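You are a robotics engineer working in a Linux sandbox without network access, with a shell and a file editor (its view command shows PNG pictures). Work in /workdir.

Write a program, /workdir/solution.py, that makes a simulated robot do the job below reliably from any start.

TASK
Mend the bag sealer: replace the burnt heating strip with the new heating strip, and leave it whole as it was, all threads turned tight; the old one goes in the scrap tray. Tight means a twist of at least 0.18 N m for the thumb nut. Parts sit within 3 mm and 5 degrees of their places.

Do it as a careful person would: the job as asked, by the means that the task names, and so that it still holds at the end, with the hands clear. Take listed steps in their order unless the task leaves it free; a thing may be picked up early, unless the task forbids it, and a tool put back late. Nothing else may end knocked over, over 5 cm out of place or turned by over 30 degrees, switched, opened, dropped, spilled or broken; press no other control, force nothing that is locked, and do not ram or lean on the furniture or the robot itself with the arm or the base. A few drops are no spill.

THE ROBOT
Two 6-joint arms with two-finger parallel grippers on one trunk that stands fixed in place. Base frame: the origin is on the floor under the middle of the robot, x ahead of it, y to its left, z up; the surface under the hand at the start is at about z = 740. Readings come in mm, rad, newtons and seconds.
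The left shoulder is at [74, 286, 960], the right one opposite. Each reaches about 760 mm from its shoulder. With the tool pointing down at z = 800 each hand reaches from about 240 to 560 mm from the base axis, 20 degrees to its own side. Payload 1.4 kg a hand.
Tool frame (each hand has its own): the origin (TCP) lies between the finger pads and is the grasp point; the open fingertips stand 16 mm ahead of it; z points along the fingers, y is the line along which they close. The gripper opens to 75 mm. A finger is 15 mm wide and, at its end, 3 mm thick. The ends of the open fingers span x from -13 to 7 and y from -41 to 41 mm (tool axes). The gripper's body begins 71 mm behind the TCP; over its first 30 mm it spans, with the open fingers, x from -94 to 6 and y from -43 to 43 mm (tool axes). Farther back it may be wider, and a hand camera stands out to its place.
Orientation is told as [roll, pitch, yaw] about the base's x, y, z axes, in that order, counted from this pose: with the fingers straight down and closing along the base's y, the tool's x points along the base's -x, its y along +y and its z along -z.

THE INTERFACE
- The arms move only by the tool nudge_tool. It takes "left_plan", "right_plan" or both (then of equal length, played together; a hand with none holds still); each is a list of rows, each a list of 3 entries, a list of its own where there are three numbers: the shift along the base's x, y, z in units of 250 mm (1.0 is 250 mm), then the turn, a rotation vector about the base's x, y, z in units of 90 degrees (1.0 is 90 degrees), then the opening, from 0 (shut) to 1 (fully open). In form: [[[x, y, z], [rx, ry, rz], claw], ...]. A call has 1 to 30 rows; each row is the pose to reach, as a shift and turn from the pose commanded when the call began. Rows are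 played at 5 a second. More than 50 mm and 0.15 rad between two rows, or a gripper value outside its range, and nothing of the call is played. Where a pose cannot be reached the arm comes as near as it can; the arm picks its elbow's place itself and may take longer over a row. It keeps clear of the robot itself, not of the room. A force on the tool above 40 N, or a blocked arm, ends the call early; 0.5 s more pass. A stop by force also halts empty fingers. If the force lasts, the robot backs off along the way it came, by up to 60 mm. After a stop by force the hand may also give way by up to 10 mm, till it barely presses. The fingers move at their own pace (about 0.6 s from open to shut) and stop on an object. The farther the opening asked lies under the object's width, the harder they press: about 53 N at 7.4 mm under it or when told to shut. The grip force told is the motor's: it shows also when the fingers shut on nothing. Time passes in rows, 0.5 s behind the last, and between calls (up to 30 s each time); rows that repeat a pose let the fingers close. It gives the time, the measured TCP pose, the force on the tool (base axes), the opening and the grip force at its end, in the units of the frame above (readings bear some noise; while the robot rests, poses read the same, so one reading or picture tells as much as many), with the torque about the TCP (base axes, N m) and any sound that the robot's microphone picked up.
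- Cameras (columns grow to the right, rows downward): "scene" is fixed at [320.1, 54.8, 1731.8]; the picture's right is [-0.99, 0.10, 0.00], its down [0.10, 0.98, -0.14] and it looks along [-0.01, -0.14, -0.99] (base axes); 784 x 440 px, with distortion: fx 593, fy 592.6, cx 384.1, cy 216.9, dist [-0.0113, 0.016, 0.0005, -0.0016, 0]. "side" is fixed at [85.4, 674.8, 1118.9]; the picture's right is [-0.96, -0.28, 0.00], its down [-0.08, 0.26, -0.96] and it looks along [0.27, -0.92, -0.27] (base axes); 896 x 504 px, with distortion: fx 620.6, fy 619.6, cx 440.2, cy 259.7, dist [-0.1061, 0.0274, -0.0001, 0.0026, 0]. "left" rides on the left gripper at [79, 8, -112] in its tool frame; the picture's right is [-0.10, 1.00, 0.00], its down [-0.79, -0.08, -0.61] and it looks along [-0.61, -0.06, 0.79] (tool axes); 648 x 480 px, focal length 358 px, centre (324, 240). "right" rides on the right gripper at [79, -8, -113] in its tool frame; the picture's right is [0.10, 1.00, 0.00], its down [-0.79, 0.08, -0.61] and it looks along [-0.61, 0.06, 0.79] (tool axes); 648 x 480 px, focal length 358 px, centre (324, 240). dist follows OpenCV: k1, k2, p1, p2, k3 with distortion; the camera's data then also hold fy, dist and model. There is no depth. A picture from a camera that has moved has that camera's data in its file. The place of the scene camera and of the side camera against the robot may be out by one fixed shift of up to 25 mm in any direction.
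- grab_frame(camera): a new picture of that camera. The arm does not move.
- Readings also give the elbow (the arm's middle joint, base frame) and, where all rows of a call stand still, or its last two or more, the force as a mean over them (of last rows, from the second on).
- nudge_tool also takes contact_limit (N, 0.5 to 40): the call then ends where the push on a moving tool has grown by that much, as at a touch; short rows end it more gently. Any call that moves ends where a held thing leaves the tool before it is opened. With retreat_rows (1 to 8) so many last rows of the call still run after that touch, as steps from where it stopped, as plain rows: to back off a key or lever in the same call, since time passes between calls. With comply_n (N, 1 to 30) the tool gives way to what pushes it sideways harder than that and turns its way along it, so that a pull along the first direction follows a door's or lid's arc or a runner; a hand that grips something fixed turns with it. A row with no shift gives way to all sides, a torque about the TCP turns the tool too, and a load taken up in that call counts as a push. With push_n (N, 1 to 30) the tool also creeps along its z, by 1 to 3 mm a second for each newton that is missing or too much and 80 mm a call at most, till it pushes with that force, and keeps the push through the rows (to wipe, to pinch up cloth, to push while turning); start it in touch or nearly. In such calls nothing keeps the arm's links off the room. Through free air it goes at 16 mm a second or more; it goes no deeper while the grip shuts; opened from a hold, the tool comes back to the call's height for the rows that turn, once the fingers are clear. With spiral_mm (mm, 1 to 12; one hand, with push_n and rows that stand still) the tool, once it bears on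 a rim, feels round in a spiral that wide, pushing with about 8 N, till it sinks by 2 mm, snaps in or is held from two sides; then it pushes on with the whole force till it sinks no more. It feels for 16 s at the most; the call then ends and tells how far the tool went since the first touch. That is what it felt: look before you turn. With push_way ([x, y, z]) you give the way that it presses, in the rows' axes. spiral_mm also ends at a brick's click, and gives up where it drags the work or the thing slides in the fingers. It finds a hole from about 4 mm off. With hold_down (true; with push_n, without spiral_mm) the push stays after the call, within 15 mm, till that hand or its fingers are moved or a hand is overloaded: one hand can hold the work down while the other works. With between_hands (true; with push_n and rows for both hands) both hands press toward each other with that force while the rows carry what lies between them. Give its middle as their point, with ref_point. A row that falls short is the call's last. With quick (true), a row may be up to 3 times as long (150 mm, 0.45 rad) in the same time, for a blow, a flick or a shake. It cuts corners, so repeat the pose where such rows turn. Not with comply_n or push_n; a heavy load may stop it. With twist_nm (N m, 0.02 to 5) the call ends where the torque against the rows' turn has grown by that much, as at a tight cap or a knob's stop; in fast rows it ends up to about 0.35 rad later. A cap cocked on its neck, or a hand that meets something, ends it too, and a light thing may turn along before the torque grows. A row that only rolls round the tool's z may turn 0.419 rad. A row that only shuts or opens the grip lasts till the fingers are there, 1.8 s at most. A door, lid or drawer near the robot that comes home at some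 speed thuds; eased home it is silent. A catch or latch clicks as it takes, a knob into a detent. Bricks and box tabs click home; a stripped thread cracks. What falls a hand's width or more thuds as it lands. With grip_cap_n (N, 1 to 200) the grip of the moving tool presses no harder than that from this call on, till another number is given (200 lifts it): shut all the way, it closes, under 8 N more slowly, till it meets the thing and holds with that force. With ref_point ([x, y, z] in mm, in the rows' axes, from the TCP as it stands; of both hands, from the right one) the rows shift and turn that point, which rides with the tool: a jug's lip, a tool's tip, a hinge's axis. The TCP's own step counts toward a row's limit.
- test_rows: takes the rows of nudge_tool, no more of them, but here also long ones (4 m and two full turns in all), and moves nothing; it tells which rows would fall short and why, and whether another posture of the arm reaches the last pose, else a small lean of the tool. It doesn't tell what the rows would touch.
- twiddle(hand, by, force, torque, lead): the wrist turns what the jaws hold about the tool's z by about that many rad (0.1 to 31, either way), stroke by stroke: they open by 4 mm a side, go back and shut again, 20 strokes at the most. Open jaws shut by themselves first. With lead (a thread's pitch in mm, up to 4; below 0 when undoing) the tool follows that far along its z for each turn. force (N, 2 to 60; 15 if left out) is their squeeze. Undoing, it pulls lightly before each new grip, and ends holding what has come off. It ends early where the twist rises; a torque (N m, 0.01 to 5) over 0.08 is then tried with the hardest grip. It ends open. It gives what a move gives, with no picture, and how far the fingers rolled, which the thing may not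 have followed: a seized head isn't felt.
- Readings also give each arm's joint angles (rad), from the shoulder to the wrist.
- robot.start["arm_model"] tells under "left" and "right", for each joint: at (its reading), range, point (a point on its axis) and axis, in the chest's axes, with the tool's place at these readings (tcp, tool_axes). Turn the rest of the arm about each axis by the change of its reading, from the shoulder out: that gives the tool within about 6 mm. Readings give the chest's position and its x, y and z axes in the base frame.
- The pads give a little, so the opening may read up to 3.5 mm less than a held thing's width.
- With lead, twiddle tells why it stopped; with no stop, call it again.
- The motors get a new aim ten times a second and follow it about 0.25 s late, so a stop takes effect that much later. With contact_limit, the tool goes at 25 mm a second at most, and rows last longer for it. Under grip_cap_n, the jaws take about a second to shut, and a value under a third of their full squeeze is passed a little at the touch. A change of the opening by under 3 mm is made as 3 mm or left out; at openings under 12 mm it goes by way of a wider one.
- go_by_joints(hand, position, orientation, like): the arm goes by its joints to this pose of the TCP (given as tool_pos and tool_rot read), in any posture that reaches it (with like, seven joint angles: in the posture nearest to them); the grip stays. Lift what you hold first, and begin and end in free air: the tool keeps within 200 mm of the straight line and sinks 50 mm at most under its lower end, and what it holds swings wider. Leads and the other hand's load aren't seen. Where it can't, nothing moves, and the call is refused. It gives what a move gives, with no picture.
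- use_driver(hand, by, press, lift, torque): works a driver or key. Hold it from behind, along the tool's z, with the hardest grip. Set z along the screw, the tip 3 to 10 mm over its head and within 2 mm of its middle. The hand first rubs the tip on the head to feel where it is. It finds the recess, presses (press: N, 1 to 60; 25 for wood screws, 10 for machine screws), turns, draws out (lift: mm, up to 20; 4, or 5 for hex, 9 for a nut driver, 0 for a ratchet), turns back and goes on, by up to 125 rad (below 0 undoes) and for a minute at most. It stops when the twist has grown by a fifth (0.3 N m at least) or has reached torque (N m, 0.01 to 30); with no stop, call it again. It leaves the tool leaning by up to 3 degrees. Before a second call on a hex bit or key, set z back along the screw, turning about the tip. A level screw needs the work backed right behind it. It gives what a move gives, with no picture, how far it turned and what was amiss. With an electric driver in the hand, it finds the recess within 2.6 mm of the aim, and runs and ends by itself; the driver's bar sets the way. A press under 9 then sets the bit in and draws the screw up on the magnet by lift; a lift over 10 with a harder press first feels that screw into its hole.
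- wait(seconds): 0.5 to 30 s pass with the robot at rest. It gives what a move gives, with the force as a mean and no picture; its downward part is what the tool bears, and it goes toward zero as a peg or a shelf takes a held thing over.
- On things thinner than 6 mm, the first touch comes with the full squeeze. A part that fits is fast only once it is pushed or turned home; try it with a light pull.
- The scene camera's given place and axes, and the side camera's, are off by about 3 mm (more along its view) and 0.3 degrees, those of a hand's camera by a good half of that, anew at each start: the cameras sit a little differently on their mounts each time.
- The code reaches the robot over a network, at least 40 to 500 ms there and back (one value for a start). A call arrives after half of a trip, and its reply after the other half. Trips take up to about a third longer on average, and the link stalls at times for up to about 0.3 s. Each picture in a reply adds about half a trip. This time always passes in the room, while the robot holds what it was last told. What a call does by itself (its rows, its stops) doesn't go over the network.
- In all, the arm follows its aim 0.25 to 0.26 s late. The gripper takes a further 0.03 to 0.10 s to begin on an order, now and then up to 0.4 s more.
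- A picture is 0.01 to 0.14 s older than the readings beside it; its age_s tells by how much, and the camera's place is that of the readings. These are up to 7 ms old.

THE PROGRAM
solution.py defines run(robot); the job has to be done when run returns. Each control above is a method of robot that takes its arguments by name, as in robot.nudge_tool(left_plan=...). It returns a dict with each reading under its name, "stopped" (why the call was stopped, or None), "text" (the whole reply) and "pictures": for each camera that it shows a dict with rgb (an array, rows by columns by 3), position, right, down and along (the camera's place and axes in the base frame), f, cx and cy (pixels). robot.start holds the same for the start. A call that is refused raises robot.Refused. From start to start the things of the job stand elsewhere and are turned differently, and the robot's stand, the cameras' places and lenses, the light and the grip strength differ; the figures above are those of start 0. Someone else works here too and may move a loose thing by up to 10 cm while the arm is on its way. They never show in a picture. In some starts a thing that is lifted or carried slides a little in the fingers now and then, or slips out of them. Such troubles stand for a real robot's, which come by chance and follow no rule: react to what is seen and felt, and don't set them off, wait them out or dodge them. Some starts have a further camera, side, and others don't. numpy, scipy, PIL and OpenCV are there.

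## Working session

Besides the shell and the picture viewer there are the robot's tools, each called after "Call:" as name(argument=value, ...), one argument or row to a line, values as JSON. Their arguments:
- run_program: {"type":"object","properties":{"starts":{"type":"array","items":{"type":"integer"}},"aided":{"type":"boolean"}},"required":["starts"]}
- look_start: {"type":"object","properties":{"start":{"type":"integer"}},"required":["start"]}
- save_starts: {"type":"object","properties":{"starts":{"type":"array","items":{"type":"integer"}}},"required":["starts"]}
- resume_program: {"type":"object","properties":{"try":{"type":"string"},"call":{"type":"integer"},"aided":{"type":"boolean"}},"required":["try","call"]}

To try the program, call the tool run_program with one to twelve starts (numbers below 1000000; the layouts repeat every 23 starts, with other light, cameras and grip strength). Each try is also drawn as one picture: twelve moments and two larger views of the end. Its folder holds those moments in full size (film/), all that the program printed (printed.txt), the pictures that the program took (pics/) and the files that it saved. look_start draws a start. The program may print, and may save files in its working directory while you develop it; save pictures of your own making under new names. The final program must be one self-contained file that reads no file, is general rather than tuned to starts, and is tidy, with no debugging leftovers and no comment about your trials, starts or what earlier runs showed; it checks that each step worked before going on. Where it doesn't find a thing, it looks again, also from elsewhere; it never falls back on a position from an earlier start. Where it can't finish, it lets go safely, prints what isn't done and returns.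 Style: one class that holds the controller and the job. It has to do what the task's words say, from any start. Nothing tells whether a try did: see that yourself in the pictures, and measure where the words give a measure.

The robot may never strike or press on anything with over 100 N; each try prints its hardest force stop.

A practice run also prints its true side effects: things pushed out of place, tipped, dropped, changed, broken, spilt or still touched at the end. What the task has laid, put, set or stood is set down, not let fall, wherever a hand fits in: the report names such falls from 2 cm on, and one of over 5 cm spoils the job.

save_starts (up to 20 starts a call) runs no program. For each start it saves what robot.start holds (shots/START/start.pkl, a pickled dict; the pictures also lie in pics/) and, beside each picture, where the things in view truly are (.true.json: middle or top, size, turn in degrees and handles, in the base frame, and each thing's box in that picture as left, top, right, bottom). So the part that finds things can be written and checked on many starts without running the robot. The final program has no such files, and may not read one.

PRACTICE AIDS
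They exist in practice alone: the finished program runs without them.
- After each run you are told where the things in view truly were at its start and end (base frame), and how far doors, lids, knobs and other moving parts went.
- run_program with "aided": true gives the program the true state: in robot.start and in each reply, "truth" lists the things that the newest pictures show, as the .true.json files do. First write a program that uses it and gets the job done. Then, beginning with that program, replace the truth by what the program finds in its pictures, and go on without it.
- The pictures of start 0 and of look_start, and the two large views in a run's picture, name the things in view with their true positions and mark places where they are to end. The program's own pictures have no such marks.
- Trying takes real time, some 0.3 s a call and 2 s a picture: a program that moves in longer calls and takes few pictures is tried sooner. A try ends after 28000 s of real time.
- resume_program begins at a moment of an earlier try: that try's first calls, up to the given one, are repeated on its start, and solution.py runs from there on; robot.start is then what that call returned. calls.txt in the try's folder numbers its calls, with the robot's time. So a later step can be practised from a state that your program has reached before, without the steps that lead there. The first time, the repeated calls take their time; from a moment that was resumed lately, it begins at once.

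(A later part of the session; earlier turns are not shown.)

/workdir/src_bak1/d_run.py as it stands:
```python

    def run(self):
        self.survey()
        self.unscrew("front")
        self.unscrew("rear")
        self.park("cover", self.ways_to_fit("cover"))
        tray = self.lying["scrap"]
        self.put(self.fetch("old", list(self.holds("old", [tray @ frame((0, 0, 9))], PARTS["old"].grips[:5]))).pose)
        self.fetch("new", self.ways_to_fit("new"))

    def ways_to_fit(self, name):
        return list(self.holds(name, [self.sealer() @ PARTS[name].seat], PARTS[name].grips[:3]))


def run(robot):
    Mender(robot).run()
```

```bash
cd /workdir; sed -n 420,800p src/c_job.py
```

```text
        """The scene camera's view, with the arms and what they hold marked as hidden."""
        view = make_view(self.robot.grab_frame(camera="scene")["pictures"]["scene"])
        view.pose = self.correction @ view.pose
        for hand in SIDE:
            balls = arm_balls(hand, self.tool(hand), 75)
            view.blind |= shade(view, [ball[:3] + box(*[(-ball[3], ball[3])] * 3) for ball in balls])
        if self.held:
            view.blind |= shade(view, [at(self.tool(self.held.hand) @ self.held.pose, self.parts[self.held.name].hull)])
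        return view

    def other_views(self, moving):
        """Further views of the table: the scene camera's again and, if they may move, the hands' from above it."""
        yield self.look_down()
        for hand in SIDE if moving else ():
            for x, y in ((270, 420), (290, 250), (290, 80), (430, 250), (430, 80), (400, -80)):
                station = hand_pose((x, y * SIDE[hand], 930), np.arctan2((y - 300) * SIDE[hand], x - 60), 20)
                if self.room(hand, station, 75, self.blocks()) > 25:
                    self.travel(hand, station, 75)
                    yield self.look(hand)

    def spot_sealer(self, view):
        """The sealer's pose in a view of the table, or None."""
        yaws = np.arange(0, 360, 4) * DEG
        for place in search(view, PATTERNS["sealer"], TABLE + RAIL, (450, -100), (200, 280), yaws):
            found = locate(view, self.sealer_edges(), place, (10, 10, 12, 0.3, 0.3, 3), span=10, swing=3)
            if found.share > 0.4:
                return found.pose
        return None

    def spot_tray(self, view, name):
        """A tray's pose in a view of the table, or None."""
        places = search(view, PATTERNS[name], TABLE + 12, (370, 0), (230, 420), np.arange(0, 180, 2) * DEG)
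        return raised(places[0], -8) if places else None

    def tray_moved(self, name):
        """Whether a tray's colour shows beside the place where it was."""
        tray = self.lying[name]
        places, maps, seen = top_view(self.look_down(), TABLE + 10, tray[:2, 3], 300, 5)
        beyond = (abs(at(inv(tray), places)[..., :2]) - (160, 55)).max(-1)
        return (maps[PATTERNS[name].zones[0][0]] * seen)[(beyond > 12) & (beyond < 110)].sum() * 5 ** 2 > 1000

    def floor_at(self, point):
        """The height of what a loose part lies on there."""
        trays = [self.lying[name] for name in TRAYS if name in self.lying]
        return TABLE + 4 * any(np.all(abs(at(inv(tray), point)[:2]) < (160, 55)) for tray in trays)

    def rest(self, name, pose):
        """How a loose part comes to lie at about that pose, on whatever is under it."""
        thing = self.parts[name]
        xs = np.linspace(-1, 1, 61) * (1 if thing.round else thing.half[0])
        points = at(pose, np.outer(xs, (1, 0, 0)))
        tops = np.full(len(xs), self.floor_at(pose[:3, 3]))
        for block, low, high in self.blocks([name]):
            local = at(inv(block), points)[:, :2]
            under = np.all((local > low[:2]) & (local < high[:2]), axis=1) & (block[2, 2] > 0.99)
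            tops[under] = np.maximum(tops[under], block[2, 3] + high[2])
        slope = 0 if thing.round else min(np.linspace(-0.6, 0.6, 121), key=lambda slope: (tops - slope * xs).max())
        foot = *pose[:2, 3], (tops - slope * xs).max()
        return sloped(foot, yaw_of(pose), np.arctan(slope)) @ frame(thing.depth * UP)

    def spot_part(self, view, name):
        """What may be a loose part in a view of the table; of like ones, that nearest to where it was scores best.

        One that has fallen may also lean on the sealer or lie on it, and needn't be upright.
        """
        fallen, attitude = name == self.stray, self.parts[name]
        others = [at(self.place_of(other), thing.hull) for other, thing in self.parts.items()
                  if other in self.lying or other in self.fitted and thing.round] + self.searched * fallen
        body = [at(pose, box(*zip(low, high))) for pose, low, high in self.sealer_blocks()]
        matches = []
        for thing, height in product(ATTITUDES[name], (2, RAIL / 2, RAIL + 5)) if fallen else [(attitude, 2)]:
            self.parts[name] = thing
            hidden = shade(view, others + body[0 if height == 2 else 2:], 0)
            open_view = SimpleNamespace(**{**vars(view), "blind": view.blind | hidden})
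            for place in search(open_view, thing.pattern, TABLE + height + thing.depth, *WORK_AREA,
                                [0] if thing.round else np.arange(0, 180, max(2, 200 // thing.half[0])) * DEG):
                guess = self.rest(name, place)
                if abs(guess[2, 3] - place[2, 3]) < 25:
                    found = locate(open_view, thing.model, guess, (5, 5, 0.5, 0.1, 0.1, 2),
                                   span=6, swing=0 if thing.round else 2)
                    share = found.share * min(1, 2.5 * found.visible)
                    distance = np.linalg.norm((found.pose - self.last.get(name, found.pose))[:2, 3])
                    if share > (0.6 if thing.round else 0.35):
                        matches.append(SimpleNamespace(
                            thing=thing, pose=found.pose, sure=share > 0.55 and (fallen or distance < 140),
                            score=share + 0.3 * (thing is PARTS[name]) - 0.12 * np.log(10 + distance)))
        self.parts[name] = attitude
        return matches

    def find_part(self, name):
        """Find a loose part. A weak match, or one far from where it lay, counts only once all views are tried."""
        if name in self.lying:
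            self.last[name] = self.lying.pop(name)
        matches = []
        for view in chain(self.overviews, self.other_views(True)):
            matches += self.spot_part(view, name)
            if any(match.sure for match in matches):
                break
        if not matches:
            self.searched = []
            raise Setback(f"the {self.parts[name].title} isn't to be seen")
        best = max(matches, key=lambda match: (match.sure, match.score))
        self.parts[name], self.lying[name] = best.thing, aligned(best.pose, self.last.get(name, best.pose))

    def find_tray(self, name):
        self.lying[name] = self.seek(f"{name} tray", lambda view: self.spot_tray(view, name))

    def seek(self, title, spot, moving=True):
        """A thing's pose, from the first view in which that function spots it."""
        for view in chain(self.overviews, self.other_views(moving)):
            pose = spot(view)
            if pose is not None:
                return pose
        raise Setback(f"the {title} isn't to be seen")

    def look_over(self):
        """With both hands out of the way, take each camera's view of the table. Returns the sealer's pose there."""
        self.go_home()
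        self.overviews = [self.look_down()] + [self.look(hand) for hand in SIDE]
        return self.seek("sealer", self.spot_sealer, False)

    def find_sealer(self):
        """Find the sealer, and by it the scene camera's place.

        At first, and after it has moved, close looks at both its ends tell how the arms are off.
        """
        seen, ends = self.look_over(), box((-STUD_X, STUD_X), (0,), (0,))
        if self.anchor is None or abs(at(seen, ends) - at(self.anchor, ends))[:, :2].max() > 6:
            self.belief[12:] = *seen[:2, 3], yaw_of(seen)
            self.doubt[12:, 12:] += np.diag([25, 25, DEG]) ** 2
            for end in NUTS:
                self.see_sealer(self.look_at(end, 70, 15 * (self.tries % 3), 30 + 10 * (self.tries % 4)), 60)
                self.see_sealer(self.look_at(end, 45, 35 - 10 * (self.tries % 4)), 32)
            seen = self.look_over()
        self.anchor = self.sealer()
        change = self.anchor @ inv(level(seen, (0, 0, 0)))
        self.correction, self.overviews[0].pose = change @ self.correction, change @ self.overviews[0].pose

    def find_things(self):
        """Find the sealer, the trays and the loose parts anew."""
        self.find_sealer()
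        for name in TRAYS:
            self.find_tray(name)
        for name in sorted(PARTS.keys() - self.fitted.keys(), key=lambda name: (name == self.stray, name)):
            if not (name == "old" and self.buried):
                self.find_part(name)
        if self.stray in NUTS:    # it may have fallen back onto its stud
            seat = self.sealer() @ self.parts[self.stray].seat
            if np.linalg.norm((self.lying[self.stray] - seat)[:3, 3]) < 9:
                del self.lying[self.stray]
                self.fitted[self.stray], self.stray = THREAD, None

    def survey(self):
        """Find the things, and learn how the cameras and the arms are off."""
        for hand in SIDE:
            self.play(hand, between(self.tool(hand), HOME[hand]) + [HOME[hand]], 75)
            self.find_mount(hand)
        self.find_things()
        self.surveyed = True

    # ------------------------------------------------------------ planning

    def hover(self, name, pose):
        """How high a part has to be over that pose to be carried freely."""
        return OVER_STUDS if pose[2, 3] > TABLE + RAIL and not self.parts[name].round else HOVER

    def room_at_part(self, hand, name, pose, grip, opening):
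        """The room that a hand has around a part and above it, the table apart."""
        blocks = self.blocks(PARTS if pose[2, 3] > TABLE + RAIL else [name], name == self.stray)[1:]
        room, above = self.room(hand, pose @ grip, opening, blocks), raised(pose @ grip, self.hover(name, pose))
        return room if room < 0 else min(room, self.room(hand, above, opening, blocks))

    def way_to_hold(self, hand, name, pose, grip, margin=1.5):
        """Of the equal turns of a part at a pose, a roomy one in which the hand can hold it by that grip, or None."""
        ways, best = [pose @ flat((0, 0, 0), np.pi * k) for k in (0, 1)], None
        if self.parts[name].round:
            yaw = np.arctan2(pose[1, 3] - 300 * SIDE[hand], pose[0, 3] - 60)
            ways = [flat(pose[:3, 3], yaw + k * DEG) for k in (0, 20, -20, 40, -40, 60, -60, 80, -80, 100, -100)]
        for way in ways:
            room = self.room_at_part(hand, name, way, grip, self.parts[name].opening)
            if room > margin:
                best, margin = way, room
                if room > (12 if self.parts[name].round else 8):
                    break
        return best

    def holds(self, name, poses, grips):
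        """Each (hand, grip, pose) by which a part can be held at one of the poses."""
        first = self.tries // 2 % len(grips)
        for grip in grips[first:] + grips[:first]:
            for hand in ("right", "left"):
                ways = (self.way_to_hold(hand, name, pose, grip) for pose in poses)
                way = next((way for way in ways if way is not None), None)
                if way is not None:
                    yield SimpleNamespace(hand=hand, grip=grip, pose=way)

    def bare_table(self):
        """A grid of places on the table, and how far the table or the spares tray is seen to be bare around each."""
        tops = [top_view(view, TABLE, (390, -65), (240, 540), 5) for view in self.overviews]
        places = tops[0][0]
        bare = np.any([(maps["table"] + maps["green"] > 0.5) & seen for _, maps, seen in tops], axis=0)
        bare = (bare & (places[..., 0] < 565)).astype(np.uint8)
        bare = cv2.morphologyEx(bare, cv2.MORPH_CLOSE, np.ones((3, 3), np.uint8))
        return places, cv2.distanceTransform(bare, cv2.DIST_L2, 3) * 5

    def barred_to(self, name):
        """Blocks in which a part isn't put down: around the other things, beyond the hinge and in the scrap tray."""
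        taken = {other: pose for other, pose in self.reserved.items() if other in self.fitted} | self.lying
        return self.blocks([name])[1:] + BODY + [
            (self.sealer(), (-460, -300, -RAIL), (-150, 50, 0)), (self.lying["scrap"], (-160, -55, -4), (160, 55, 12)),
            *[(pose, self.parts[other].hull[0] - 10, self.parts[other].hull[-1] + 10)
              for other, pose in taken.items() if other in PARTS and other != name]]

    def free_spots(self, name, near):
        """Places on the table or in the spares tray where a part can lie with room around it, the nearest first."""
        thing = self.parts[name]
        places, clear = self.bare_table()
        yaws = [0] if thing.round else yaw_of(self.sealer()) + np.arange(-90, 90, 15) * DEG
        points = places[::3, ::3][clear[::3, ::3] > 20] + thing.depth * UP
        poses = np.repeat([flat((0, 0, 0), yaw) for yaw in yaws], len(points), axis=0)
        poses[:, :3, 3] = np.tile(points, (len(yaws), 1))
        balls = np.tile(thing.balls, (len(poses), 1, 1))
        balls[..., :3] = thing.balls[:, :3] @ poses[:, :3, :3].transpose(0, 2, 1) + poses[:, None, :3, 3]
        cells = (balls[..., 1::-1] - places[0, 0, 1::-1]) / 5
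        free = np.minimum(gap(balls, self.barred_to(name)), sample(clear, cells).min(1) - thing.half[1])
        cost = (np.linalg.norm(poses[:, :2, 3] - near[:2, 3], axis=1) + 4 * np.maximum(0, poses[:, 0, 3] - 480)
                - 5 * np.minimum(free, 35) - 60 * abs(poses[:, :3, 0] @ near[:3, 0]))
        if thing.round:    # a nut is hard to get at beside the sealer, under its lever, close by and far out
            cost -= 3 * np.minimum(gap(balls, [(self.sealer(), (-900, -400, -RAIL), (145, 60, 0))]), 90)
            cost += 3 * np.maximum(0, abs(poses[:, 0, 3] - 360) - 60)
        return (raised(poses[i], self.floor_at(poses[i, :3, 3]) - TABLE) for i in np.argsort(cost) if free[i] > 12)

    def can_carry(self, name, take, pose):
        """Whether there is a free way from above where a part is taken to above that pose, and from there home."""
        start, goal = raised(take.pose @ take.grip, self.hover(name, take.pose)), raised(pose @ take.grip, HOVER)
        held = SimpleNamespace(name=name, pose=inv(take.grip))
        return self.route(take.hand, start, goal, 24, held) and self.route(take.hand, goal, HOME[take.hand], 37, None)

    def way_to_park(self, name, takes, then=None):
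        """A free spot and the one of the ways to take the part that can put it there.

        then: ways to hold it, one of which must be able to take it from that spot.
        """
        def within_reach(spot, hold):
            return all(self.way_to_hold(hold.hand, name, frame(shift) @ spot, hold.grip) is not None
                       for shift in box((-6, 6), (-6, 6), (0,)))

        for margin, take in product((9, 1.5), takes):
            for spot in self.free_spots(name, take.pose):
                way = self.way_to_hold(take.hand, name, spot, take.grip, margin)
                if (way is not None and self.room(take.hand, raised(way @ take.grip, 60), 32, self.blocks()) > 20
                        and any(within_reach(spot, hold) for hold in then or [take])
                        and self.can_carry(name, take, way)):
                    return take, way
        raise Setback(f"no place to put the {self.parts[name].title} down")

    def ways_to_goal(self, name):
        """The ways to hold a part where it is to end: the burnt strip in the scrap tray, the others on the sealer."""
        if name in NUTS:
            return [self.plan_turning(name)]
        if name == "old":
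            spots = [self.lying["scrap"] @ flat((x, y, self.parts[name].depth), yaw * DEG) for x, y, yaw in SCRAP_SPOTS]
            return list(self.holds(name, spots, self.parts[name].grips[:5]))
        return list(self.holds(name, [self.sealer() @ self.parts[name].seat], self.parts[name].grips[:3]))

    def way_to_take(self, name, ends):
        """The first of the given ways to hold a part that can take it from where it is, and its pose then; or None."""
        ways = ((end, self.way_to_hold(end.hand, name, self.place_of(name), end.grip)) for end in ends)
        return next(((end, way) for end, way in ways if way is not None), None)

    def way_to_move(self, name, then):
        return self.way_to_park(name, self.holds(name, [self.place_of(name)], self.parts[name].grips), then)

    def reserve_spots(self):
        """Keep spots for the cover and, if it has to change hands, the burnt strip: few places suit them."""
        self.reserved = {}
        for name in ("old", "cover"):
            if name in self.fitted and (name == "cover" or not self.way_to_take(name, self.ways_to_goal(name))):
                with suppress(Setback):
                    self.reserved[name] = self.way_to_move(name, self.ways_to_goal(name))[1]

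    def turning_range(self, hand, grip, seat, ahead):
        """The lowest and the highest yaw to which a hand can turn a nut at that seat, or None if it can't get there."""
        blocks = self.blocks(PARTS)

        def fits(yaw, heights):
            tool = flat(seat[:3, 3], yaw) @ grip
            return all(self.room(hand, raised(tool, height), 37, blocks) > 6 for height in heights)

        def limit(side):
            yaws = ahead + side * 5 * DEG * np.arange(17)
            return next((yaw for yaw, beyond in zip(yaws, yaws[1:]) if not fits(beyond, (2, 10 + 5 * side))), yaws[-1])

        return (limit(-1), limit(1)) if fits(ahead, (0, HOVER + THREAD)) else None

    def plan_turning(self, name):
        """The hand, the grip and the range of yaws with which a nut is best turned on its stud."""
        seat, best = self.sealer() @ self.parts[name].seat, None
        for hand in SIDE:
            x, y = seat[:2, 3] - (60, 300 * SIDE[hand])
            ahead = np.arctan2(y, x)
            for rank, grip in enumerate(TURNING_GRIPS):
                low, high = self.turning_range(hand, grip, seat, ahead) or (ahead, ahead)
                score = min(high - low, 2.4) - 0.1 * rank - 0.05 * np.hypot(x, y) / 100
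                if high - low > 0.6 and (not best or score > best.score):
                    spare = max(0, high - low - 2.4) / 2
                    best = SimpleNamespace(hand=hand, grip=grip, low=low + spare, high=high - spare, score=score,
                                           pose=flat(seat[:3, 3], ahead))
        if not best:
            raise Setback(f"no hand can turn the {self.parts[name].title}")
        return best

    # ------------------------------------------------------------ taking and putting

    def opening_for(self, name, hand, pose, grip):
        """The widest opening that has room around a part. On the sealer it is one that can't take hold of the rail."""
        thing, on_rail = self.parts[name], pose[2, 3] > TABLE + RAIL and name not in NUTS
        widest = thing.opening if is_tilted(pose @ grip) else 32 if on_rail else 75
        rooms = {wide: self.room_at_part(hand, name, pose, grip, wide)
                 for wide in thing.opening + np.array([12, 6, 0]) if wide <= widest}
        return next(wide for wide, room in rooms.items() if room > min(9, rooms[thing.opening]) - 0.5)

    def approach(self, name, take):
        """Bring the open fingers around a part, looking first. Returns the part's pose as the hand has it."""
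        thing, hand, pose = self.parts[name], take.hand, take.pose
        for _ in range(3):
            opening = self.opening_for(name, hand, pose, take.grip)
            self.travel(hand, raised(pose @ take.grip, HOVER), opening)
            view = self.look(hand)
            if name in self.fitted:
                seen = raised(self.see_sealer(view) @ thing.seat, self.fitted[name])
            else:
                self.last[name] = self.lying.pop(name)
                seen = self.see_part(view, name, pose)
            turned = 0 if thing.round else wrap(2 * (yaw_of(seen) - yaw_of(pose))) / 2
            slope = 0 if thing.round or abs(seen[2, 0]) < 2.5 * DEG else np.arcsin(seen[2, 0])
            before, pose = pose, sloped(seen[:3, 3], yaw_of(pose) + turned, slope)
            if name not in self.fitted:
                self.lying[name] = pose
            if np.linalg.norm(at(pose @ take.grip, TIP) - at(before @ take.grip, TIP)) < 7 and abs(turned) < 4 * DEG:
                break
        if not thing.round:
            tip = at(pose @ take.grip, TIP)
            pose = raised(pose, at(inv(pose), tip)[2] - at(inv(seen), tip)[2])
        self.settle(hand, raised(pose @ take.grip, thing.depth + 5), 1.8, opening)
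        if self.lower(hand, pose @ take.grip) > 3:
            raise Setback(f"the fingers don't get around the {thing.title}")
        return pose

    def shut_on(self, thing, hand):
        """Shut the fingers, and tell whether they have stopped at a part's width."""
        self.set_fingers(hand, 0)
        return -5 < self.state[f"{hand}_grip_width"] - 2 * thing.half[1] < 2.5

    def grasp(self, name, hand, pose):
        """Shut the fingers on a part that lies between them at that pose.

        A tilted hand stands on its lower finger, and has to sink as they shut.
        """
        if is_tilted(self.aim(hand)):
            for _ in range(4):
                self.play(hand, [raised(self.aim(hand), -1)] * 2, self.opening[hand] - 3, True)
        if not self.shut_on(self.parts[name], hand):
            if name == "old" and name in self.fitted:    # it may have left the rail inside the cover
                del self.fitted[name]
                self.buried, self.last[name] = True, self.lying["cover"]
            raise Setback(f"the fingers missed the {self.parts[name].title}")
        self.hold(name, hand, pose)

    def hold(self, name, hand, pose):
        """Note that the shut fingers hold a part that was at that pose, and have drawn it to their middle."""
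        held = inv(self.tool(hand)) @ pose
        if not self.parts[name].round:
            held = frame((0, 0, 0), turn([0, 0, wrap(np.pi - yaw_of(held))])) @ held
        held[1, 3] -= at(held, at(inv(held), TIP) * (0 if self.parts[name].round else (1, 0, 1)))[1]
        self.held = SimpleNamespace(name=name, hand=hand, pose=held, grasped=held)
        if name == self.stray and self.is_fit(name):
            self.stray, self.searched = None, []

    def lift(self):
        """Lift the held part clear of where it lay."""
```

```bash
cd /workdir; sed -n 800,1149p src/c_job.py; cat src/d_run.py
```

```text
        """Lift the held part clear of where it lay."""
        hand, name = self.held.hand, self.held.name
        self.lying[name] = self.place_of(name)
        self.fitted.pop(name, None)
        self.rise(hand, self.hover(name, self.lying[name]), 4.0)
        del self.lying[name]

    def put(self, pose):
        """Set the held part down at a pose."""
        hand, name = self.held.hand, self.held.name
        self.travel(hand, raised(pose @ inv(self.held.pose), HOVER))
        if self.parts[name] is PARTS[name]:
            self.see_held(self.look(hand))
        goal = pose @ inv(self.held.pose)
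        self.go(hand, raised(goal, 14), step=12.0)
        if self.lower(hand, raised(goal, -1)) > (7 if self.parts[name].round else 13) + 2 * self.tries:
            raise Setback(f"something is under the {self.parts[name].title}")
        self.lying[name] = pose
        self.let_go(hand, self.parts[name].opening)

    def let_go(self, hand, opening):
        """Ease the hand, open it and raise it."""
        self.held = None
        self.play(hand, [self.tool(hand)] * 2, None, True)
        self.set_fingers(hand, opening)
        self.rise(hand, HOVER, 10.0)

    def fetch(self, name, ends):
        """Take a part in one of the given ways to hold it at its goal; if need be, by way of a free spot.

        Returns that way.
        """
        if ends and not self.way_to_take(name, ends):
            self.park(name, ends)
        if not self.way_to_take(name, ends):
            raise Setback(f"no hand can bring the {self.parts[name].title} to its place")
        end, way = self.way_to_take(name, ends)
        self.grasp(name, end.hand, self.approach(name, SimpleNamespace(hand=end.hand, grip=end.grip, pose=way)))
        self.lift()
        return end

    def park(self, name, then):
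        """Move a part to a free spot from which one of those ways to hold it can take it."""
        take, spot = self.way_to_move(name, then)
        self.grasp(name, take.hand, self.approach(name, take))
        self.lift()
        self.put(spot)

    # ------------------------------------------------------------ a fallen part

    def is_fit(self, name):
        """Whether a part can go to its place the way it lies; the burnt strip may lie either way up."""
        return self.parts[name] is PARTS[name] or name == "old"

    def uncover(self):
        """Move the cover aside, and look for the burnt strip as for a fallen part."""
        self.park("cover", self.ways_to_goal("cover"))
        self.buried, self.stray = False, "old"
        self.find_things()

    def examine(self, name):
        """Look at the fallen part from close by, to tell just where and in which attitude it lies.

        Returns the way in which a nut's top faces, which its brass insert tells.
        """
        stand = next(self.holds(name, [raised(self.lying[name], 20)], self.parts[name].grips), None)
        if stand:
            self.travel(stand.hand, raised(stand.pose @ stand.grip, HOVER), self.parts[name].opening + 12)
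            view, fits = self.look(stand.hand), []
            for thing in ATTITUDES[name]:
                self.parts[name] = thing
                found = self.match_part(view, name, self.rest(name, stand.pose), 30)
                fits.append((found.share + 0.3 * (thing is PARTS[name] and found.share > 0.7), thing, found))
            _, self.parts[name], found = max(fits, key=lambda entry: entry[0])
            if found.share > 0.6:
                self.lying[name] = self.rest(name, found.pose)
                brass = colours(view.rgb)["brass"] * shade(view, [at(found.pose, self.parts[name].hull * 0.8)], 0)
                return (view.pose - found.pose)[:3, 3] * (1 if brass.sum() > 15 else -1)
        self.searched.append(at(self.lying[name], self.parts[name].hull))
        raise Setback(f"the {self.parts[name].title} isn't where it seemed to be")

    def way_to_roll(self, name, facing):
        """A way to take a toppled nut and, at a free spot, a leaning pose from which it falls onto its next face."""
        thing, blocks, spots = self.parts[name], self.blocks([name])[1:], list(self.free_spots(name, self.lying[name]))
        for take in self.holds(name, [self.lying[name]], thing.grips):
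            lean = np.arcsin(take.grip[0, 2])
            angle = -75 * DEG * np.sign(lean) if thing.round else 55 * DEG * np.sign(facing @ take.pose[:3, 0])
            if not -36 < (lean + angle) / DEG < 46:
                continue
            height = thing.half[0] * np.sin(abs(angle)) + thing.depth / 2 * (np.cos(angle) - 2)
            for spot, yaw in product(spots[::len(spots) // 60 + 1], np.arange(0, 360, 45) * DEG):
                pose = sloped(spot[:3, 3] + height * UP, yaw, angle) @ frame(thing.depth / 2 * UP)
                if (self.room(take.hand, pose @ take.grip, thing.opening, blocks) > 18
                        and self.can_carry(name, take, pose)):
                    return SimpleNamespace(take=take, pose=pose, spot=spot)
        return None

    def way_to_pass(self, name):
        """A way to take a toppled bar, and the poses in which the hands hold it together from two of its sides."""
        thing, blocks = self.parts[name], self.blocks([name], True)
        roll = (90 if thing.depth == PARTS[name].depth else 45) * DEG
        for take, z, x, yaw, lean in product(self.holds(name, [self.lying[name]], thing.grips[:5]),
                                             (900, 950, 1000), (350, 300, 400), (0, 15, -15), (15, 0, 30)):
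            sides = {hand: flat((x, 0, z), yaw * DEG) @ frame(axes=turn([-roll * SIDE[hand], 0, 0])) for hand in SIDE}
            pose = sides[OTHER[take.hand]] @ frame(PARTS[name].depth / 2 * UP)
            tools = {take.hand: sides[take.hand] @ frame(thing.depth / 2 * UP) @ take.grip,
                     OTHER[take.hand]: pose @ hand_pose((60, 0, -PARTS[name].depth - 2), 0, lean)}
            left, right = (arm_balls(hand, tools[hand], 50) for hand in SIDE)
            if ((np.linalg.norm(left[:, None, :3] - right[:, :3], axis=-1) - left[:, 3:] - right[:, 3]).min() > 20
                    and all(min(linkage(hand, tool)[2], self.room(hand, tool, 50, blocks)) > 20
                            for hand in SIDE for tool in (tools[hand], tools[hand] @ BACK))):
                return SimpleNamespace(take=take, pose=pose, tools=tools)
        return None

    def pass_over(self, way):
        """Give the held bar to the other hand, which takes it by the face that may be its top."""
        name, giver, taker = self.held.name, self.held.hand, OTHER[self.held.hand]
        self.travel(giver, way.tools[giver])
        self.settle(giver, way.tools[giver], 3)
        self.travel(taker, way.tools[taker] @ BACK, 50, alone=False)
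        self.settle(taker, way.tools[taker], 3)
        taken = self.shut_on(PARTS[name], taker)
        if taken:
            self.parts[name] = PARTS[name]
            self.hold(name, taker, way.pose)
            self.stray = name
        free = giver if taken else taker
        self.set_fingers(free, 50)
        self.go(free, way.tools[free] @ BACK, step=12.0)
        if not taken:
            raise Setback(f"the {taker} hand missed the {PARTS[name].title}")

    def recover(self):
        """Move the fallen part to a free spot, and turn it over on the way if it has toppled."""
        name = self.stray
        facing = self.examine(name)
        way = not self.is_fit(name) and (self.way_to_roll(name, facing) if name in NUTS else self.way_to_pass(name))
        if not way:
            level_holds = [SimpleNamespace(hand=hand, grip=self.parts[name].grips[0]) for hand in SIDE]
            return self.park(name, self.ways_to_goal(name) if self.is_fit(name) else level_holds)
        self.grasp(name, way.take.hand, self.approach(name, way.take))
        self.lift()
        if name in NUTS:
            self.put(way.pose)
            self.lying[name] = way.spot
        else:
            self.pass_over(way)
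            self.set_aside()

    # ------------------------------------------------------------ nuts

    def swing(self, plan, point, yaw, opening, pace=0.22, **options):
        """Set the fingers, then turn the hand about a nut's axis to a yaw, by so many radians a row."""
        middle = (plan.low + plan.high) / 2
        now = middle + wrap(yaw_of(self.aim(plan.hand) @ inv(plan.grip)) - middle)
        yaws = np.linspace(now, yaw, int(abs(yaw - now) / pace) + 2)[1:]
        poses = [self.aim(plan.hand)] + [flat(point, each) @ plan.grip for each in [*yaws, yaw]]
        stopped = self.play(plan.hand, poses, opening, opening < 26, quick=pace > 0.14, **options)
        if opening < 26 and self.state[f"{plan.hand}_grip_width"] < 21:
            raise Setback("the fingers missed the nut")
        return stopped

    def comes_off(self, name, hand, pose):
        """Pull lightly at the gripped nut at that pose, and tell whether it has left its stud; it is then held."""
        before, aim = self.tool(hand), self.aim(hand)
        for pull, rise in ((10, 2.5), (18, 9)):
            self.go(hand, raised(aim, pull), step=2.5, touching=True)
            if -self.off(hand, before)[2] < rise:
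                self.go(hand, aim, step=4.0, touching=True)
                return False
        self.hold(name, hand, self.tool(hand) @ inv(before) @ pose)
        del self.fitted[name]
        return True

    def unscrew(self, name):
        """Turn a nut off its stud and put it on the table."""
        plan = self.plan_turning(name)
        hand, thing = plan.hand, self.parts[name]
        self.reserve_spots()
        _, spot = self.way_to_park(name, [plan])
        point = self.approach(name, plan)[:3, 3]
        if self.fitted[name] == THREAD:    # it has fallen back, and jams unless the thread takes it first
            self.swing(plan, point, plan.high, thing.opening)
            self.swing(plan, point, plan.low, 17)
            self.fitted[name] -= lead(plan.high - plan.low)
        for _ in range(60):
            self.swing(plan, point, plan.low, thing.opening)
            rise = min(lead(plan.high - plan.low), THREAD - self.fitted[name])
            self.fitted[name] += rise
            point = point + rise * UP
            self.swing(plan, point, plan.high, 17)
            if self.fitted[name] > THREAD - 0.4 and self.comes_off(name, hand, flat(point, plan.high)):
                self.go(hand, raised(plan.pose @ plan.grip, HOVER + THREAD))
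                return self.put(spot)
        raise Setback(f"the {thing.title} doesn't come off")

    def start_nut(self, name, plan):
        """Set the held nut on its stud and give it a first turn. Returns the middle of its seat."""
        self.travel(plan.hand, raised(plan.pose, HOVER) @ inv(self.held.pose))
        goal = self.onto_stud(self.sight(plan.pose), 0)
        seat = goal[:3, 3] - self.held_off(goal)[0] * (1, 1, 0)
        self.swing(SimpleNamespace(**{**vars(plan), "grip": inv(self.held.pose)}), seat - 2 * UP, plan.low, 0, 0.09)
        self.held, self.fitted[name] = None, THREAD
        return seat

    def moment(self, hand):
        return self.state[f"{hand}_moment"][2]

    def takes_twist(self, plan, point, twist):
        """Turn the nut on in small steps, and tell whether the reading of its twist comes up to that much."""
        self.swing(plan, point, plan.high, self.parts["front"].opening)
        for yaw in np.arange(plan.high, plan.low, -4 * DEG)[1:16]:
            self.swing(plan, point, yaw, 17)
            if self.moment(plan.hand) > twist:
                return True
        return False

    def screw_on(self, name):
        """Put a nut back and turn it tight."""
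        plan, thing = self.plan_turning(name), self.parts[name]
        if name in self.fitted:
            seat = self.approach(name, plan)[:3, 3] - self.fitted[name] * UP
        else:
            self.fetch(name, [plan])
            seat = self.start_nut(name, plan)
        idle, twist = [], TIGHT
        for stroke in range(80):
            self.swing(plan, seat + self.fitted[name] * UP, plan.high, thing.opening)
            self.fitted[name] = max(0.0, self.fitted[name] - lead(plan.high - plan.low))
            point = seat + self.fitted[name] * UP
            stopped = self.swing(plan, point - (0 if stroke else 5) * UP, plan.low, 17, twist_nm=0.2)
            if stroke == 1 and self.comes_off(name, plan.hand, flat(point, plan.low)):
                raise Setback(f"the thread doesn't take the {thing.title}")
            friction = max(0.0, np.median(idle)) if len(idle) > 2 else 0.05
            if not stopped and self.moment(plan.hand) < friction + 0.2:
                idle.append(self.moment(plan.hand))
            elif self.takes_twist(plan, point, friction + twist):
                self.let_go(plan.hand, thing.opening)
                self.tight.add(name)
                return
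            elif not self.fitted[name]:
                twist = max(0.24, twist - 0.04)
        raise Setback(f"the {thing.title} doesn't get tight")

    # ------------------------------------------------------------ onto the studs

    def sight(self, goal):
        """Look at the held part and the sealer together. Returns the goal on the sealer as the hand has it."""
        thing, view = self.parts[self.held.name], self.look(self.held.hand)
        if not self.see_held(view):
            raise Setback(f"the {thing.title} sits askew in the fingers")
        seat = self.see_sealer(view) @ thing.seat
        yaw = yaw_of(goal) + (0 if thing.round else wrap(2 * (yaw_of(seat) - yaw_of(goal))) / 2)
        return level(seat @ flat((0, 0, 0), yaw - yaw_of(seat)), thing.hole)

    def held_off(self, goal):
        """From the held part to a goal: the shift of its near hole, and the turn."""
        pose, hole = self.tool(self.held.hand) @ self.held.pose, self.parts[self.held.name].hole
        return at(goal, hole) - at(pose, hole), wrap(yaw_of(goal) - yaw_of(pose))

    def over(self, goal, height, tilt=0.0, yaw=0.0):
        """The held part's pose with its near hole that high over a goal, and its far end lifted and turned."""
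        return raised(goal, height) @ hinged(self.parts[self.held.name].hole, tilt, yaw)

    def carry(self, poses, **options):
        """Take the held part through poses."""
        hand, poses = self.held.hand, [pose @ inv(self.held.pose) for pose in poses]
        return self.play(hand, between(self.aim(hand), poses[0], 3.0) + poses[1:] + poses[-1:], **options)

    def onto_stud(self, goal, tilt):
        """Bring the held part's near hole down over its stud. Returns the goal, seen anew.

        The aim is corrected on the way down, as the joints' friction then stays the same. A part that
        bears on the stud sticks there, so after a miss it is lifted and aimed a little aside.
        """
        thing = self.parts[self.held.name]
        look = (lambda pose: pose) if thing.round else self.sight
        for attempt in range(18):
            aside = frame(0.75 * np.sqrt(max(0, attempt - 1)) * turn([0, 0, 2.4 * attempt])[:, 0])
            for height in (13, 9, 6, 3)[bool(attempt):]:
                self.carry([aside @ self.over(goal, thing.catch + height, tilt)])
                goal = look(goal) if height == 9 else goal
            if np.linalg.norm(self.held_off(aside @ goal)[0][:2]) < 1.3 or attempt % 3 == 2:
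                self.carry([aside @ self.over(goal, thing.catch - 7, tilt)], touching=True)
                if -self.held_off(goal)[0][2] < thing.catch - 1:
                    self.carry([self.over(goal, thing.catch - SINK, tilt)], touching=True)
                    goal = look(goal)
                    off = self.held_off(goal)[0]
                    if -off[2] < thing.catch - (2.5 if thing.round else 5.5) and np.linalg.norm(off[:2]) < 4:
                        return goal
            self.carry([self.over(goal, thing.catch + 18, tilt)], touching=True)
            goal = self.sight(goal) if thing.round else goal
        raise Setback(f"the {thing.title} doesn't go onto its stud")

    def onto_studs(self, goal):
        """Set the held bar on the studs: the near hole first, then, once it is in line, the far one.

        Returns the goal, seen anew.
        """
        tilt, height, trim = 5 * DEG, self.parts[self.held.name].catch - SINK, 0.0
        goal = self.onto_stud(self.sight(goal), tilt)
        for _ in range(6):
            astray = self.held_off(goal)[1]
            if abs(astray) < 0.2 * DEG:
                break
            trim += 0.8 * astray
            self.carry([self.over(goal, height, tilt, trim)], touching=True)
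            goal = self.sight(goal)
        lowering = [self.over(goal, height, each, trim) for each in np.linspace(tilt, 0.5 * DEG, 6)]
        feeling = [self.over(goal, height, (0.5 - 2.5 * k) * DEG, (2 - k) * DEG * np.sin(3 * np.pi * k))
                   for k in np.linspace(0, 1, 19)[1:]]
        self.carry(lowering + feeling, touching=True)
        self.carry([self.over(goal, -3, -0.5 * DEG)], touching=True)
        return self.sight(goal)

    def is_seated(self, seat, pose):
        """Whether both holes of a bar at that pose are down on the studs."""
        holes = box((-STUD_X, STUD_X), (0,), (0,))
        off = at(inv(seat) @ pose, holes) - holes
        return abs(off[:, :2]).max() < 4 and off[:, 2].max() < 5

    def check_seat(self, name, pose):
        """From its far end, see that a bar lies flat at that pose, in doubt from a second side too."""
        thing = self.parts[name]
        for swing in (0, 30):
            view = self.look_at("front" if pose[:3, 0] @ self.sealer()[:3, 0] > 0 else "rear", swing=swing)
            seat = aligned(self.see_sealer(view) @ thing.seat, pose)
            guesses = [seat @ hinged(thing.hole, tilt, 0) for tilt in (0, thing.catch / 2 / STUD_X)]
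            found = max((locate(view, thing.model, guess, (1, 1, 1, 0.5, 2, 3), thing.hole, 2, 4) for guess in guesses),
                        key=lambda found: found.share)
            if found.share > 0.55 and self.is_seated(seat, found.pose):
                return
            if found.share > 0.8:
                break
        del self.fitted[name]
        self.lying[name], self.stray = found.pose, name
        raise Setback(f"the {thing.title} isn't down on both studs")

    def install(self, name):
        """Put a bar onto the studs."""
        end = self.fetch(name, self.ways_to_goal(name))
        for _ in range(3):
            self.travel(end.hand, raised(end.pose, OVER_STUDS) @ inv(self.held.pose))
            goal = self.onto_studs(end.pose)
            if self.is_seated(goal, self.tool(end.hand) @ self.held.pose):
                self.fitted[name] = 0.0
                self.let_go(end.hand, self.parts[name].opening)
                return self.check_seat(name, goal)
            self.rise(end.hand, OVER_STUDS, 4.0)
        raise Setback(f"the {self.parts[name].title} doesn't go down on both studs")

    # ------------------------------------------------------------ the whole job

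    def scrap(self):
        """Lay the burnt strip in the scrap tray, which is found again if it has moved meanwhile."""
        ends = [self.fetch("old", self.ways_to_goal("old"))]
        hand, grip = ends[0].hand, ends[0].grip
        for _ in range(3):
            self.travel(hand, raised(ends[0].pose @ inv(self.held.pose), HOVER))
            if not self.tray_moved("scrap"):
                return self.put(ends[0].pose)
            self.look_over()
            self.find_tray("scrap")
            ends = [end for end in self.ways_to_goal("old") if end.hand == hand and end.grip is grip]
            if not ends:
                break
        raise Setback("the scrap tray has moved")

    def is_scrapped(self):
        if "old" not in self.lying:
            return False
        corners = at(inv(self.lying["scrap"]) @ self.lying["old"], PARTS["old"].hull)
        return np.all(abs(corners[:, :2]) < (162, 57))

    def steps_left(self):
        """What is still to do, in order, as (description, action)."""
        steps = [] if self.surveyed else [("find the things", self.survey)]
        if self.stray:
            steps.append((f"pick up the {PARTS[self.stray].title}", self.recover))
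        if self.buried:
            steps.append(("look for the burnt strip under the cover", self.uncover))
        if "old" in self.fitted:
            if "new" in self.lying and not self.way_to_take("new", self.ways_to_goal("new")):
                steps.append(("lay the new strip ready", lambda: self.park("new", self.ways_to_goal("new"))))
            steps += [(f"take the {name} nut off", partial(self.unscrew, name)) for name in NUTS if name in self.fitted]
            if "cover" in self.fitted:
                steps.append(("take the cover off", lambda: self.park("cover", self.ways_to_goal("cover"))))
        if not self.is_scrapped():
            steps.append(("lay the burnt strip in the scrap tray", self.scrap))
        steps += [(f"fit the {PARTS[name].title}", partial(self.install, name))
                  for name in ("new", "cover") if name not in self.fitted or "old" in self.fitted]
        return steps + [(f"screw the {name} nut on", partial(self.screw_on, name))
                        for name in NUTS if name not in self.tight]

    def clear_hands(self):
        """Raise the hands out of the work; one that holds no loose part opens first."""
        for hand in SIDE:
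            if at(self.tool(hand), TIP)[2] > TABLE + RAIL + 60:
                continue
            if self.held and self.held.hand == hand:
                self.rise(hand, HOVER, 4.0)
            else:
                self.set_fingers(hand, max(self.opening[hand], self.state[f"{hand}_grip_width"] + 10))
                self.rise(hand, HOVER, 10.0)

    def set_aside(self):
        """Put the held part down on a free spot."""
        held = self.held
        take = SimpleNamespace(hand=held.hand, grip=inv(held.pose), pose=self.tool(held.hand) @ held.pose)
        self.put(self.way_to_park(held.name, [take])[1])

    def regroup(self):
        """After a setback, free the hands and find the things anew."""
        self.clear_hands()
        if self.held:
            self.look_over()
            self.set_aside()
        if self.surveyed:
            self.find_things()
            if self.tries > 1:
                self.overviews += self.other_views(True)

    def run(self):
        """Work through the steps; after a setback regroup, and go on from the state that is found."""
        trouble = None
        for _ in range(50):
            try:
                if trouble:
                    self.regroup()
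                if self.steps_left():
                    self.steps_left()[0][1]()
                trouble, self.tries = None, 0
                if not self.steps_left():
                    self.find_things()
                    if not self.steps_left():
                        print("The sealer is mended.")
                        return
            except TROUBLES as setback:
                trouble, self.tries = setback, self.tries + 1
                print(f"Setback: {setback}.")
                if self.tries > 7:
                    break
        self.give_up()

    def give_up(self):
        for action in (self.clear_hands, lambda: self.held and self.set_aside(), self.go_home):
            with suppress(*TROUBLES):
                action()
        print("Not done: " + "; ".join(description for description, _ in self.steps_left()) + ".")


def run(robot):
    Mender(robot).run()
```

```bash
cd /workdir; ls runs/062_start144/ | head -50; grep -n -i "setback\|no free" runs/062_start144/log.txt | head -30; cat mc.py; cat mcall.sh; cat fakeall.sh; cat fake.py; cat res.sh
```

```text
calls.txt
ck123.pkl
ck129.pkl
ck137.pkl
ck144.pkl
ck151.pkl
ck159.pkl
ck165.pkl
ck175.pkl
ck20.pkl
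ck205.pkl
ck212.pkl
ck222.pkl
ck228.pkl
ck248.pkl
ck258.pkl
ck283.pkl
ck310.pkl
ck337.pkl
ck347.pkl
ck355.pkl
ck361.pkl
ck372.pkl
ck71.pkl
film
film.png
fit001.jpg
fit002.jpg
fit003.jpg
fit004.jpg
fit005.jpg
fit006.jpg
fit007.jpg
fit008.jpg
fit009.jpg
fit010.jpg
fit011.jpg
fit012.jpg
fit013.jpg
fit014.jpg
fit015.jpg
fit016.jpg
fit017.jpg
fit018.jpg
fit019.jpg
fit020.jpg
fit021.jpg
fit022.jpg
fit023.jpg
fit024.jpg
197: 394.2 #145 !! SETBACK put the burnt strip slipped out of the fingers
270: 456.9 #169 !! SETBACK approach the burnt strip isn't where it was
299: 476.9 #177 !! SETBACK approach the burnt strip isn't where it was
417: 602.8 #251 !! SETBACK approach the strip cover isn't where it was
443: 613.7 #258 !! SETBACK approach no free way for the right hand
477: 657.4 #284 !! SETBACK approach no free way for the right hand
512: 699.4 #311 !! SETBACK approach no free way for the right hand
579: 782.5 #361 !! SETBACK install no free way for the right hand
583: 786.0 #362 !! SETBACK regroup no free way for the right hand
587: 789.2 #363 !! SETBACK regroup no free way for the right hand
591: 792.5 #364 !! SETBACK regroup no free way for the right hand
"""Monte Carlo: displace the thing that is about to be fetched; can the planner still go on? (dev only)"""
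import sys, copy
import fake
from fake import *
rng=np.random.default_rng(1); N=int(sys.argv[1]); res={}
def plan_ok(m,name):
    ends=m.ways_to_goal(name)
    if not ends: return 'noend'
    if m.way_to_take(name,ends): return 'direct'
    try: m.way_to_move(name,ends); return 'park'
    except Setback: return 'FAIL'
class MC(Fake):
    def fetch(self,name,ends):
        if name in self.lying and name in NUTS:
            keep=self.lying[name]; th=self.parts[name]; n=0
            for _ in range(N*20):
                a=rng.uniform(0,6.283); d=rng.uniform(25,100)
                p=flat(keep[:3,3]+d*np.array([np.cos(a),np.sin(a),0]),yaw_of(keep)+rng.uniform(-25,25)*DEG)
                p[2,3]=self.floor_at(p[:3,3])+th.depth
                b=th.balls.copy(); b[:,:3]=at(p,b[:,:3])
                if gap(b,self.blocks([name])[1:])<3 or b[:,0].min()<185 or b[:,0].max()>610: continue
                self.lying[name]=p; r=plan_ok(self,name); res.setdefault(name,[]).append(r); n+=1
                if r=='FAIL': print('  FAIL',self.s,name,p[:2,3].round(),round(yaw_of(p)/DEG),'in sealer',at(inv(self.sealer()),p[:3,3])[:2].round(),flush=True)
                if n>=N: break
            self.lying[name]=keep
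        return Fake.fetch(self,name,ends)
for s in map(int,sys.argv[2:]):
    m=MC(s); m.s=s; m.run()
for k,v in res.items(): print('SUM',k,len(v),v.count('park'),v.count('FAIL'))
for i in "0 1 2 3 4 5 6 7 8 9 10" "11 12 13 14 15 16 17 18 19 20 21 22"; do python mc.py $1 $i > /tmp/m_${i%% *}.txt 2>&1 & done; wait
cat /tmp/m_0.txt /tmp/m_11.txt > /tmp/mc.txt
awk '/^SUM/{n[$2]+=$3;p[$2]+=$4;f[$2]+=$5}END{for(k in n)print k,n[k],"park",p[k],"FAIL",f[k]}' /tmp/mc.txt; grep -i "error\|setback" /tmp/mc.txt | head
for i in "0 1 2 3 4 5 6 7 8 9 10" "11 12 13 14 15 16 17 18 19 20 21 22"; do python fake.py $i > /tmp/f_${i%% *}.txt 2>&1 & done; wait; cat /tmp/f_0.txt /tmp/f_11.txt | grep -v "is mended" | uniq -c | cut -c5-250
"""Dry run of the planning with a kinematic stand-in for the robot (dev only)."""
import sys, pickle, json, glob, time, numpy as np
from types import SimpleNamespace as NS
src=''.join(open('/workdir/src/'+f).read() for f in ('a_vision.py','b_arm.py','c_job.py','d_run.py'))
S=NS(); G={'L':lambda *a:0,'tw':lambda *a:0}; exec(compile(src,'sol','exec'),G); globals().update(G)
def truth(s):
    d={}
    for f in glob.glob(f'/workdir/shots/{s}/**/*.true.json',recursive=True):
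        for t in json.load(open(f))['things']:
            if 'centre' in t: d.setdefault(t['name'],t)
    return d
class Fake(Mender):
    def __init__(self,s):
        st=pickle.load(open(f'/workdir/shots/{s}/start.pkl','rb')); self.now={}
        self.state=st
        self.now={h:Mender.reading(self,h) for h in SIDE}
        Mender.__init__(self,NS(start=st,grab_frame=self.grab)); self.T=truth(s); self.notes=[]; self.rows=0
    def reading(self,h): return self.now[h]
    def play(self,hand,poses,openings=None,touching=False,**o):
        openings=np.broadcast_to(self.opening[hand] if openings is None else openings,len(poses)); self.opening[hand]=float(openings[-1])
        for p in poses:
            if linkage(hand,p)[2]<-8: self.notes.append('LIMIT%.0f'%linkage(hand,p)[2]); break
        lf=self.T.get('bag sealer leaflet',dict(centre=(2000,0),yaw=-90,size=(0,0))); Q=flat((*lf['centre'][:2],740),np.radians(lf['yaw'])); Q=Q@flat((0,0,0),np.pi*(Q[0,1]<0))
        blk=[(Q@frame((0,-lf['size'][1]/2,0),turn([-28*DEG,0,0])),(-210,0,0),(210,20,300))]
        self.leaf=min(getattr(self,'leaf',999),min(gap(arm_balls(hand,p,30),blk) for p in poses[::2]+poses[-1:]))
        self.now[hand]=self.sent[hand]=poses[-1]; self.rows+=len(poses)+3.5
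        self.state=dict(self.state); self.state[hand+'_finger_force']=0; self.state[f'{hand}_grip_width']=max(self.opening[hand],self.width)
    width=24
    def grasp(self,name,hand,pose): self.width=2*PARTS[name].half[1]-1; Mender.grasp(self,name,hand,pose); self.width=24; self.notes.append(f'{name}:{hand[0]}{np.degrees(np.arccos(-self.tool(hand)[2,2])):.0f}')
    def check_grip(self): pass
    def shut_on(self,thing,hand): self.set_fingers(hand,0); return True
    def look(self,hand): return Mender.look(self,hand) if sys._getframe(1).f_code.co_name in ('look_over','<listcomp>') else None
    def see_sealer(self,v,span=8): return self.sealer()
    def see_part(self,v,name,guess): return guess
    def see_held(self,v): return True
    def comes_off(self,name,hand,pose):
        if 'old' in self.fitted: self.hold(name,hand,pose); del self.fitted[name]; return True
    def moment(self,hand): return 1.0*any(self.fitted.get(n)==0 and n not in self.tight for n in NUTS)
    def check_seat(self,*a): pass
    def is_seated(self,*a): return True
    def tray_moved(self,n): return False
    def find_things(self): self.go_home()
    def plan_turning(self,name):
        p=Mender.plan_turning(self,name); 0; return p
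    def put(self,pose,tray=None): self.notes.append('->(%.0f,%.0f)'%(*pose[:2,3],)); Mender.put(self,pose)
    def grab(self,camera):
        p=dict(self.robot.start['pictures'][camera]); p['rgb']=np.full_like(p['rgb'],150)
        if camera!='scene':
            T=self.now[camera]@self.camera[camera]; p.update(position=T[:3,3],right=T[:3,0],down=T[:3,1],along=T[:3,2])
        return dict(pictures={camera:p})
    def spot_sealer(self,v): return self.sealer()
    def survey(self):
        self.surveyed=True; T=self.T; [self.play(h,[HOME[h]]) for h in SIDE]; self.look_over(); c=T['strip cover']
        self.belief[12:]=*c['centre'][:2],np.radians(c['yaw']+180)
        for k,n in (('spares','spares tray'),('scrap','scrap tray')): self.lying[k]=flat((*T[n]['centre'][:2],744),np.radians(T[n]['yaw']))
        n=T['new heating strip']; self.lying['new']=flat((*n['centre'][:2],n['centre'][2]+4.5),np.radians(n['yaw']))
if __name__=='__main__':
    for s in (map(int,sys.argv[1:]) if sys.argv[1:] else range(23)):
        m=Fake(s); t=time.process_time()
        try: m.run(); r='ok'
        except Setback as e: r='SETBACK '+str(e)
        print(s,r,' '.join(m.notes),'t%.0f cpu%.0f leaf%.0f'%(m.rows*.2,time.process_time()-t,m.leaf),flush=True)
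#!/bin/bash
# res.sh "'015_start4/ck149', ..." 'python body using m'   -> builds solution.py for resume_program
cd /workdir
{ echo "_RESUME = [$1]"; echo "def _TODO(m):"; echo "$2" | sed 's/^/    /'; } > /tmp/extra.py
./build.sh /tmp/extra.py
```

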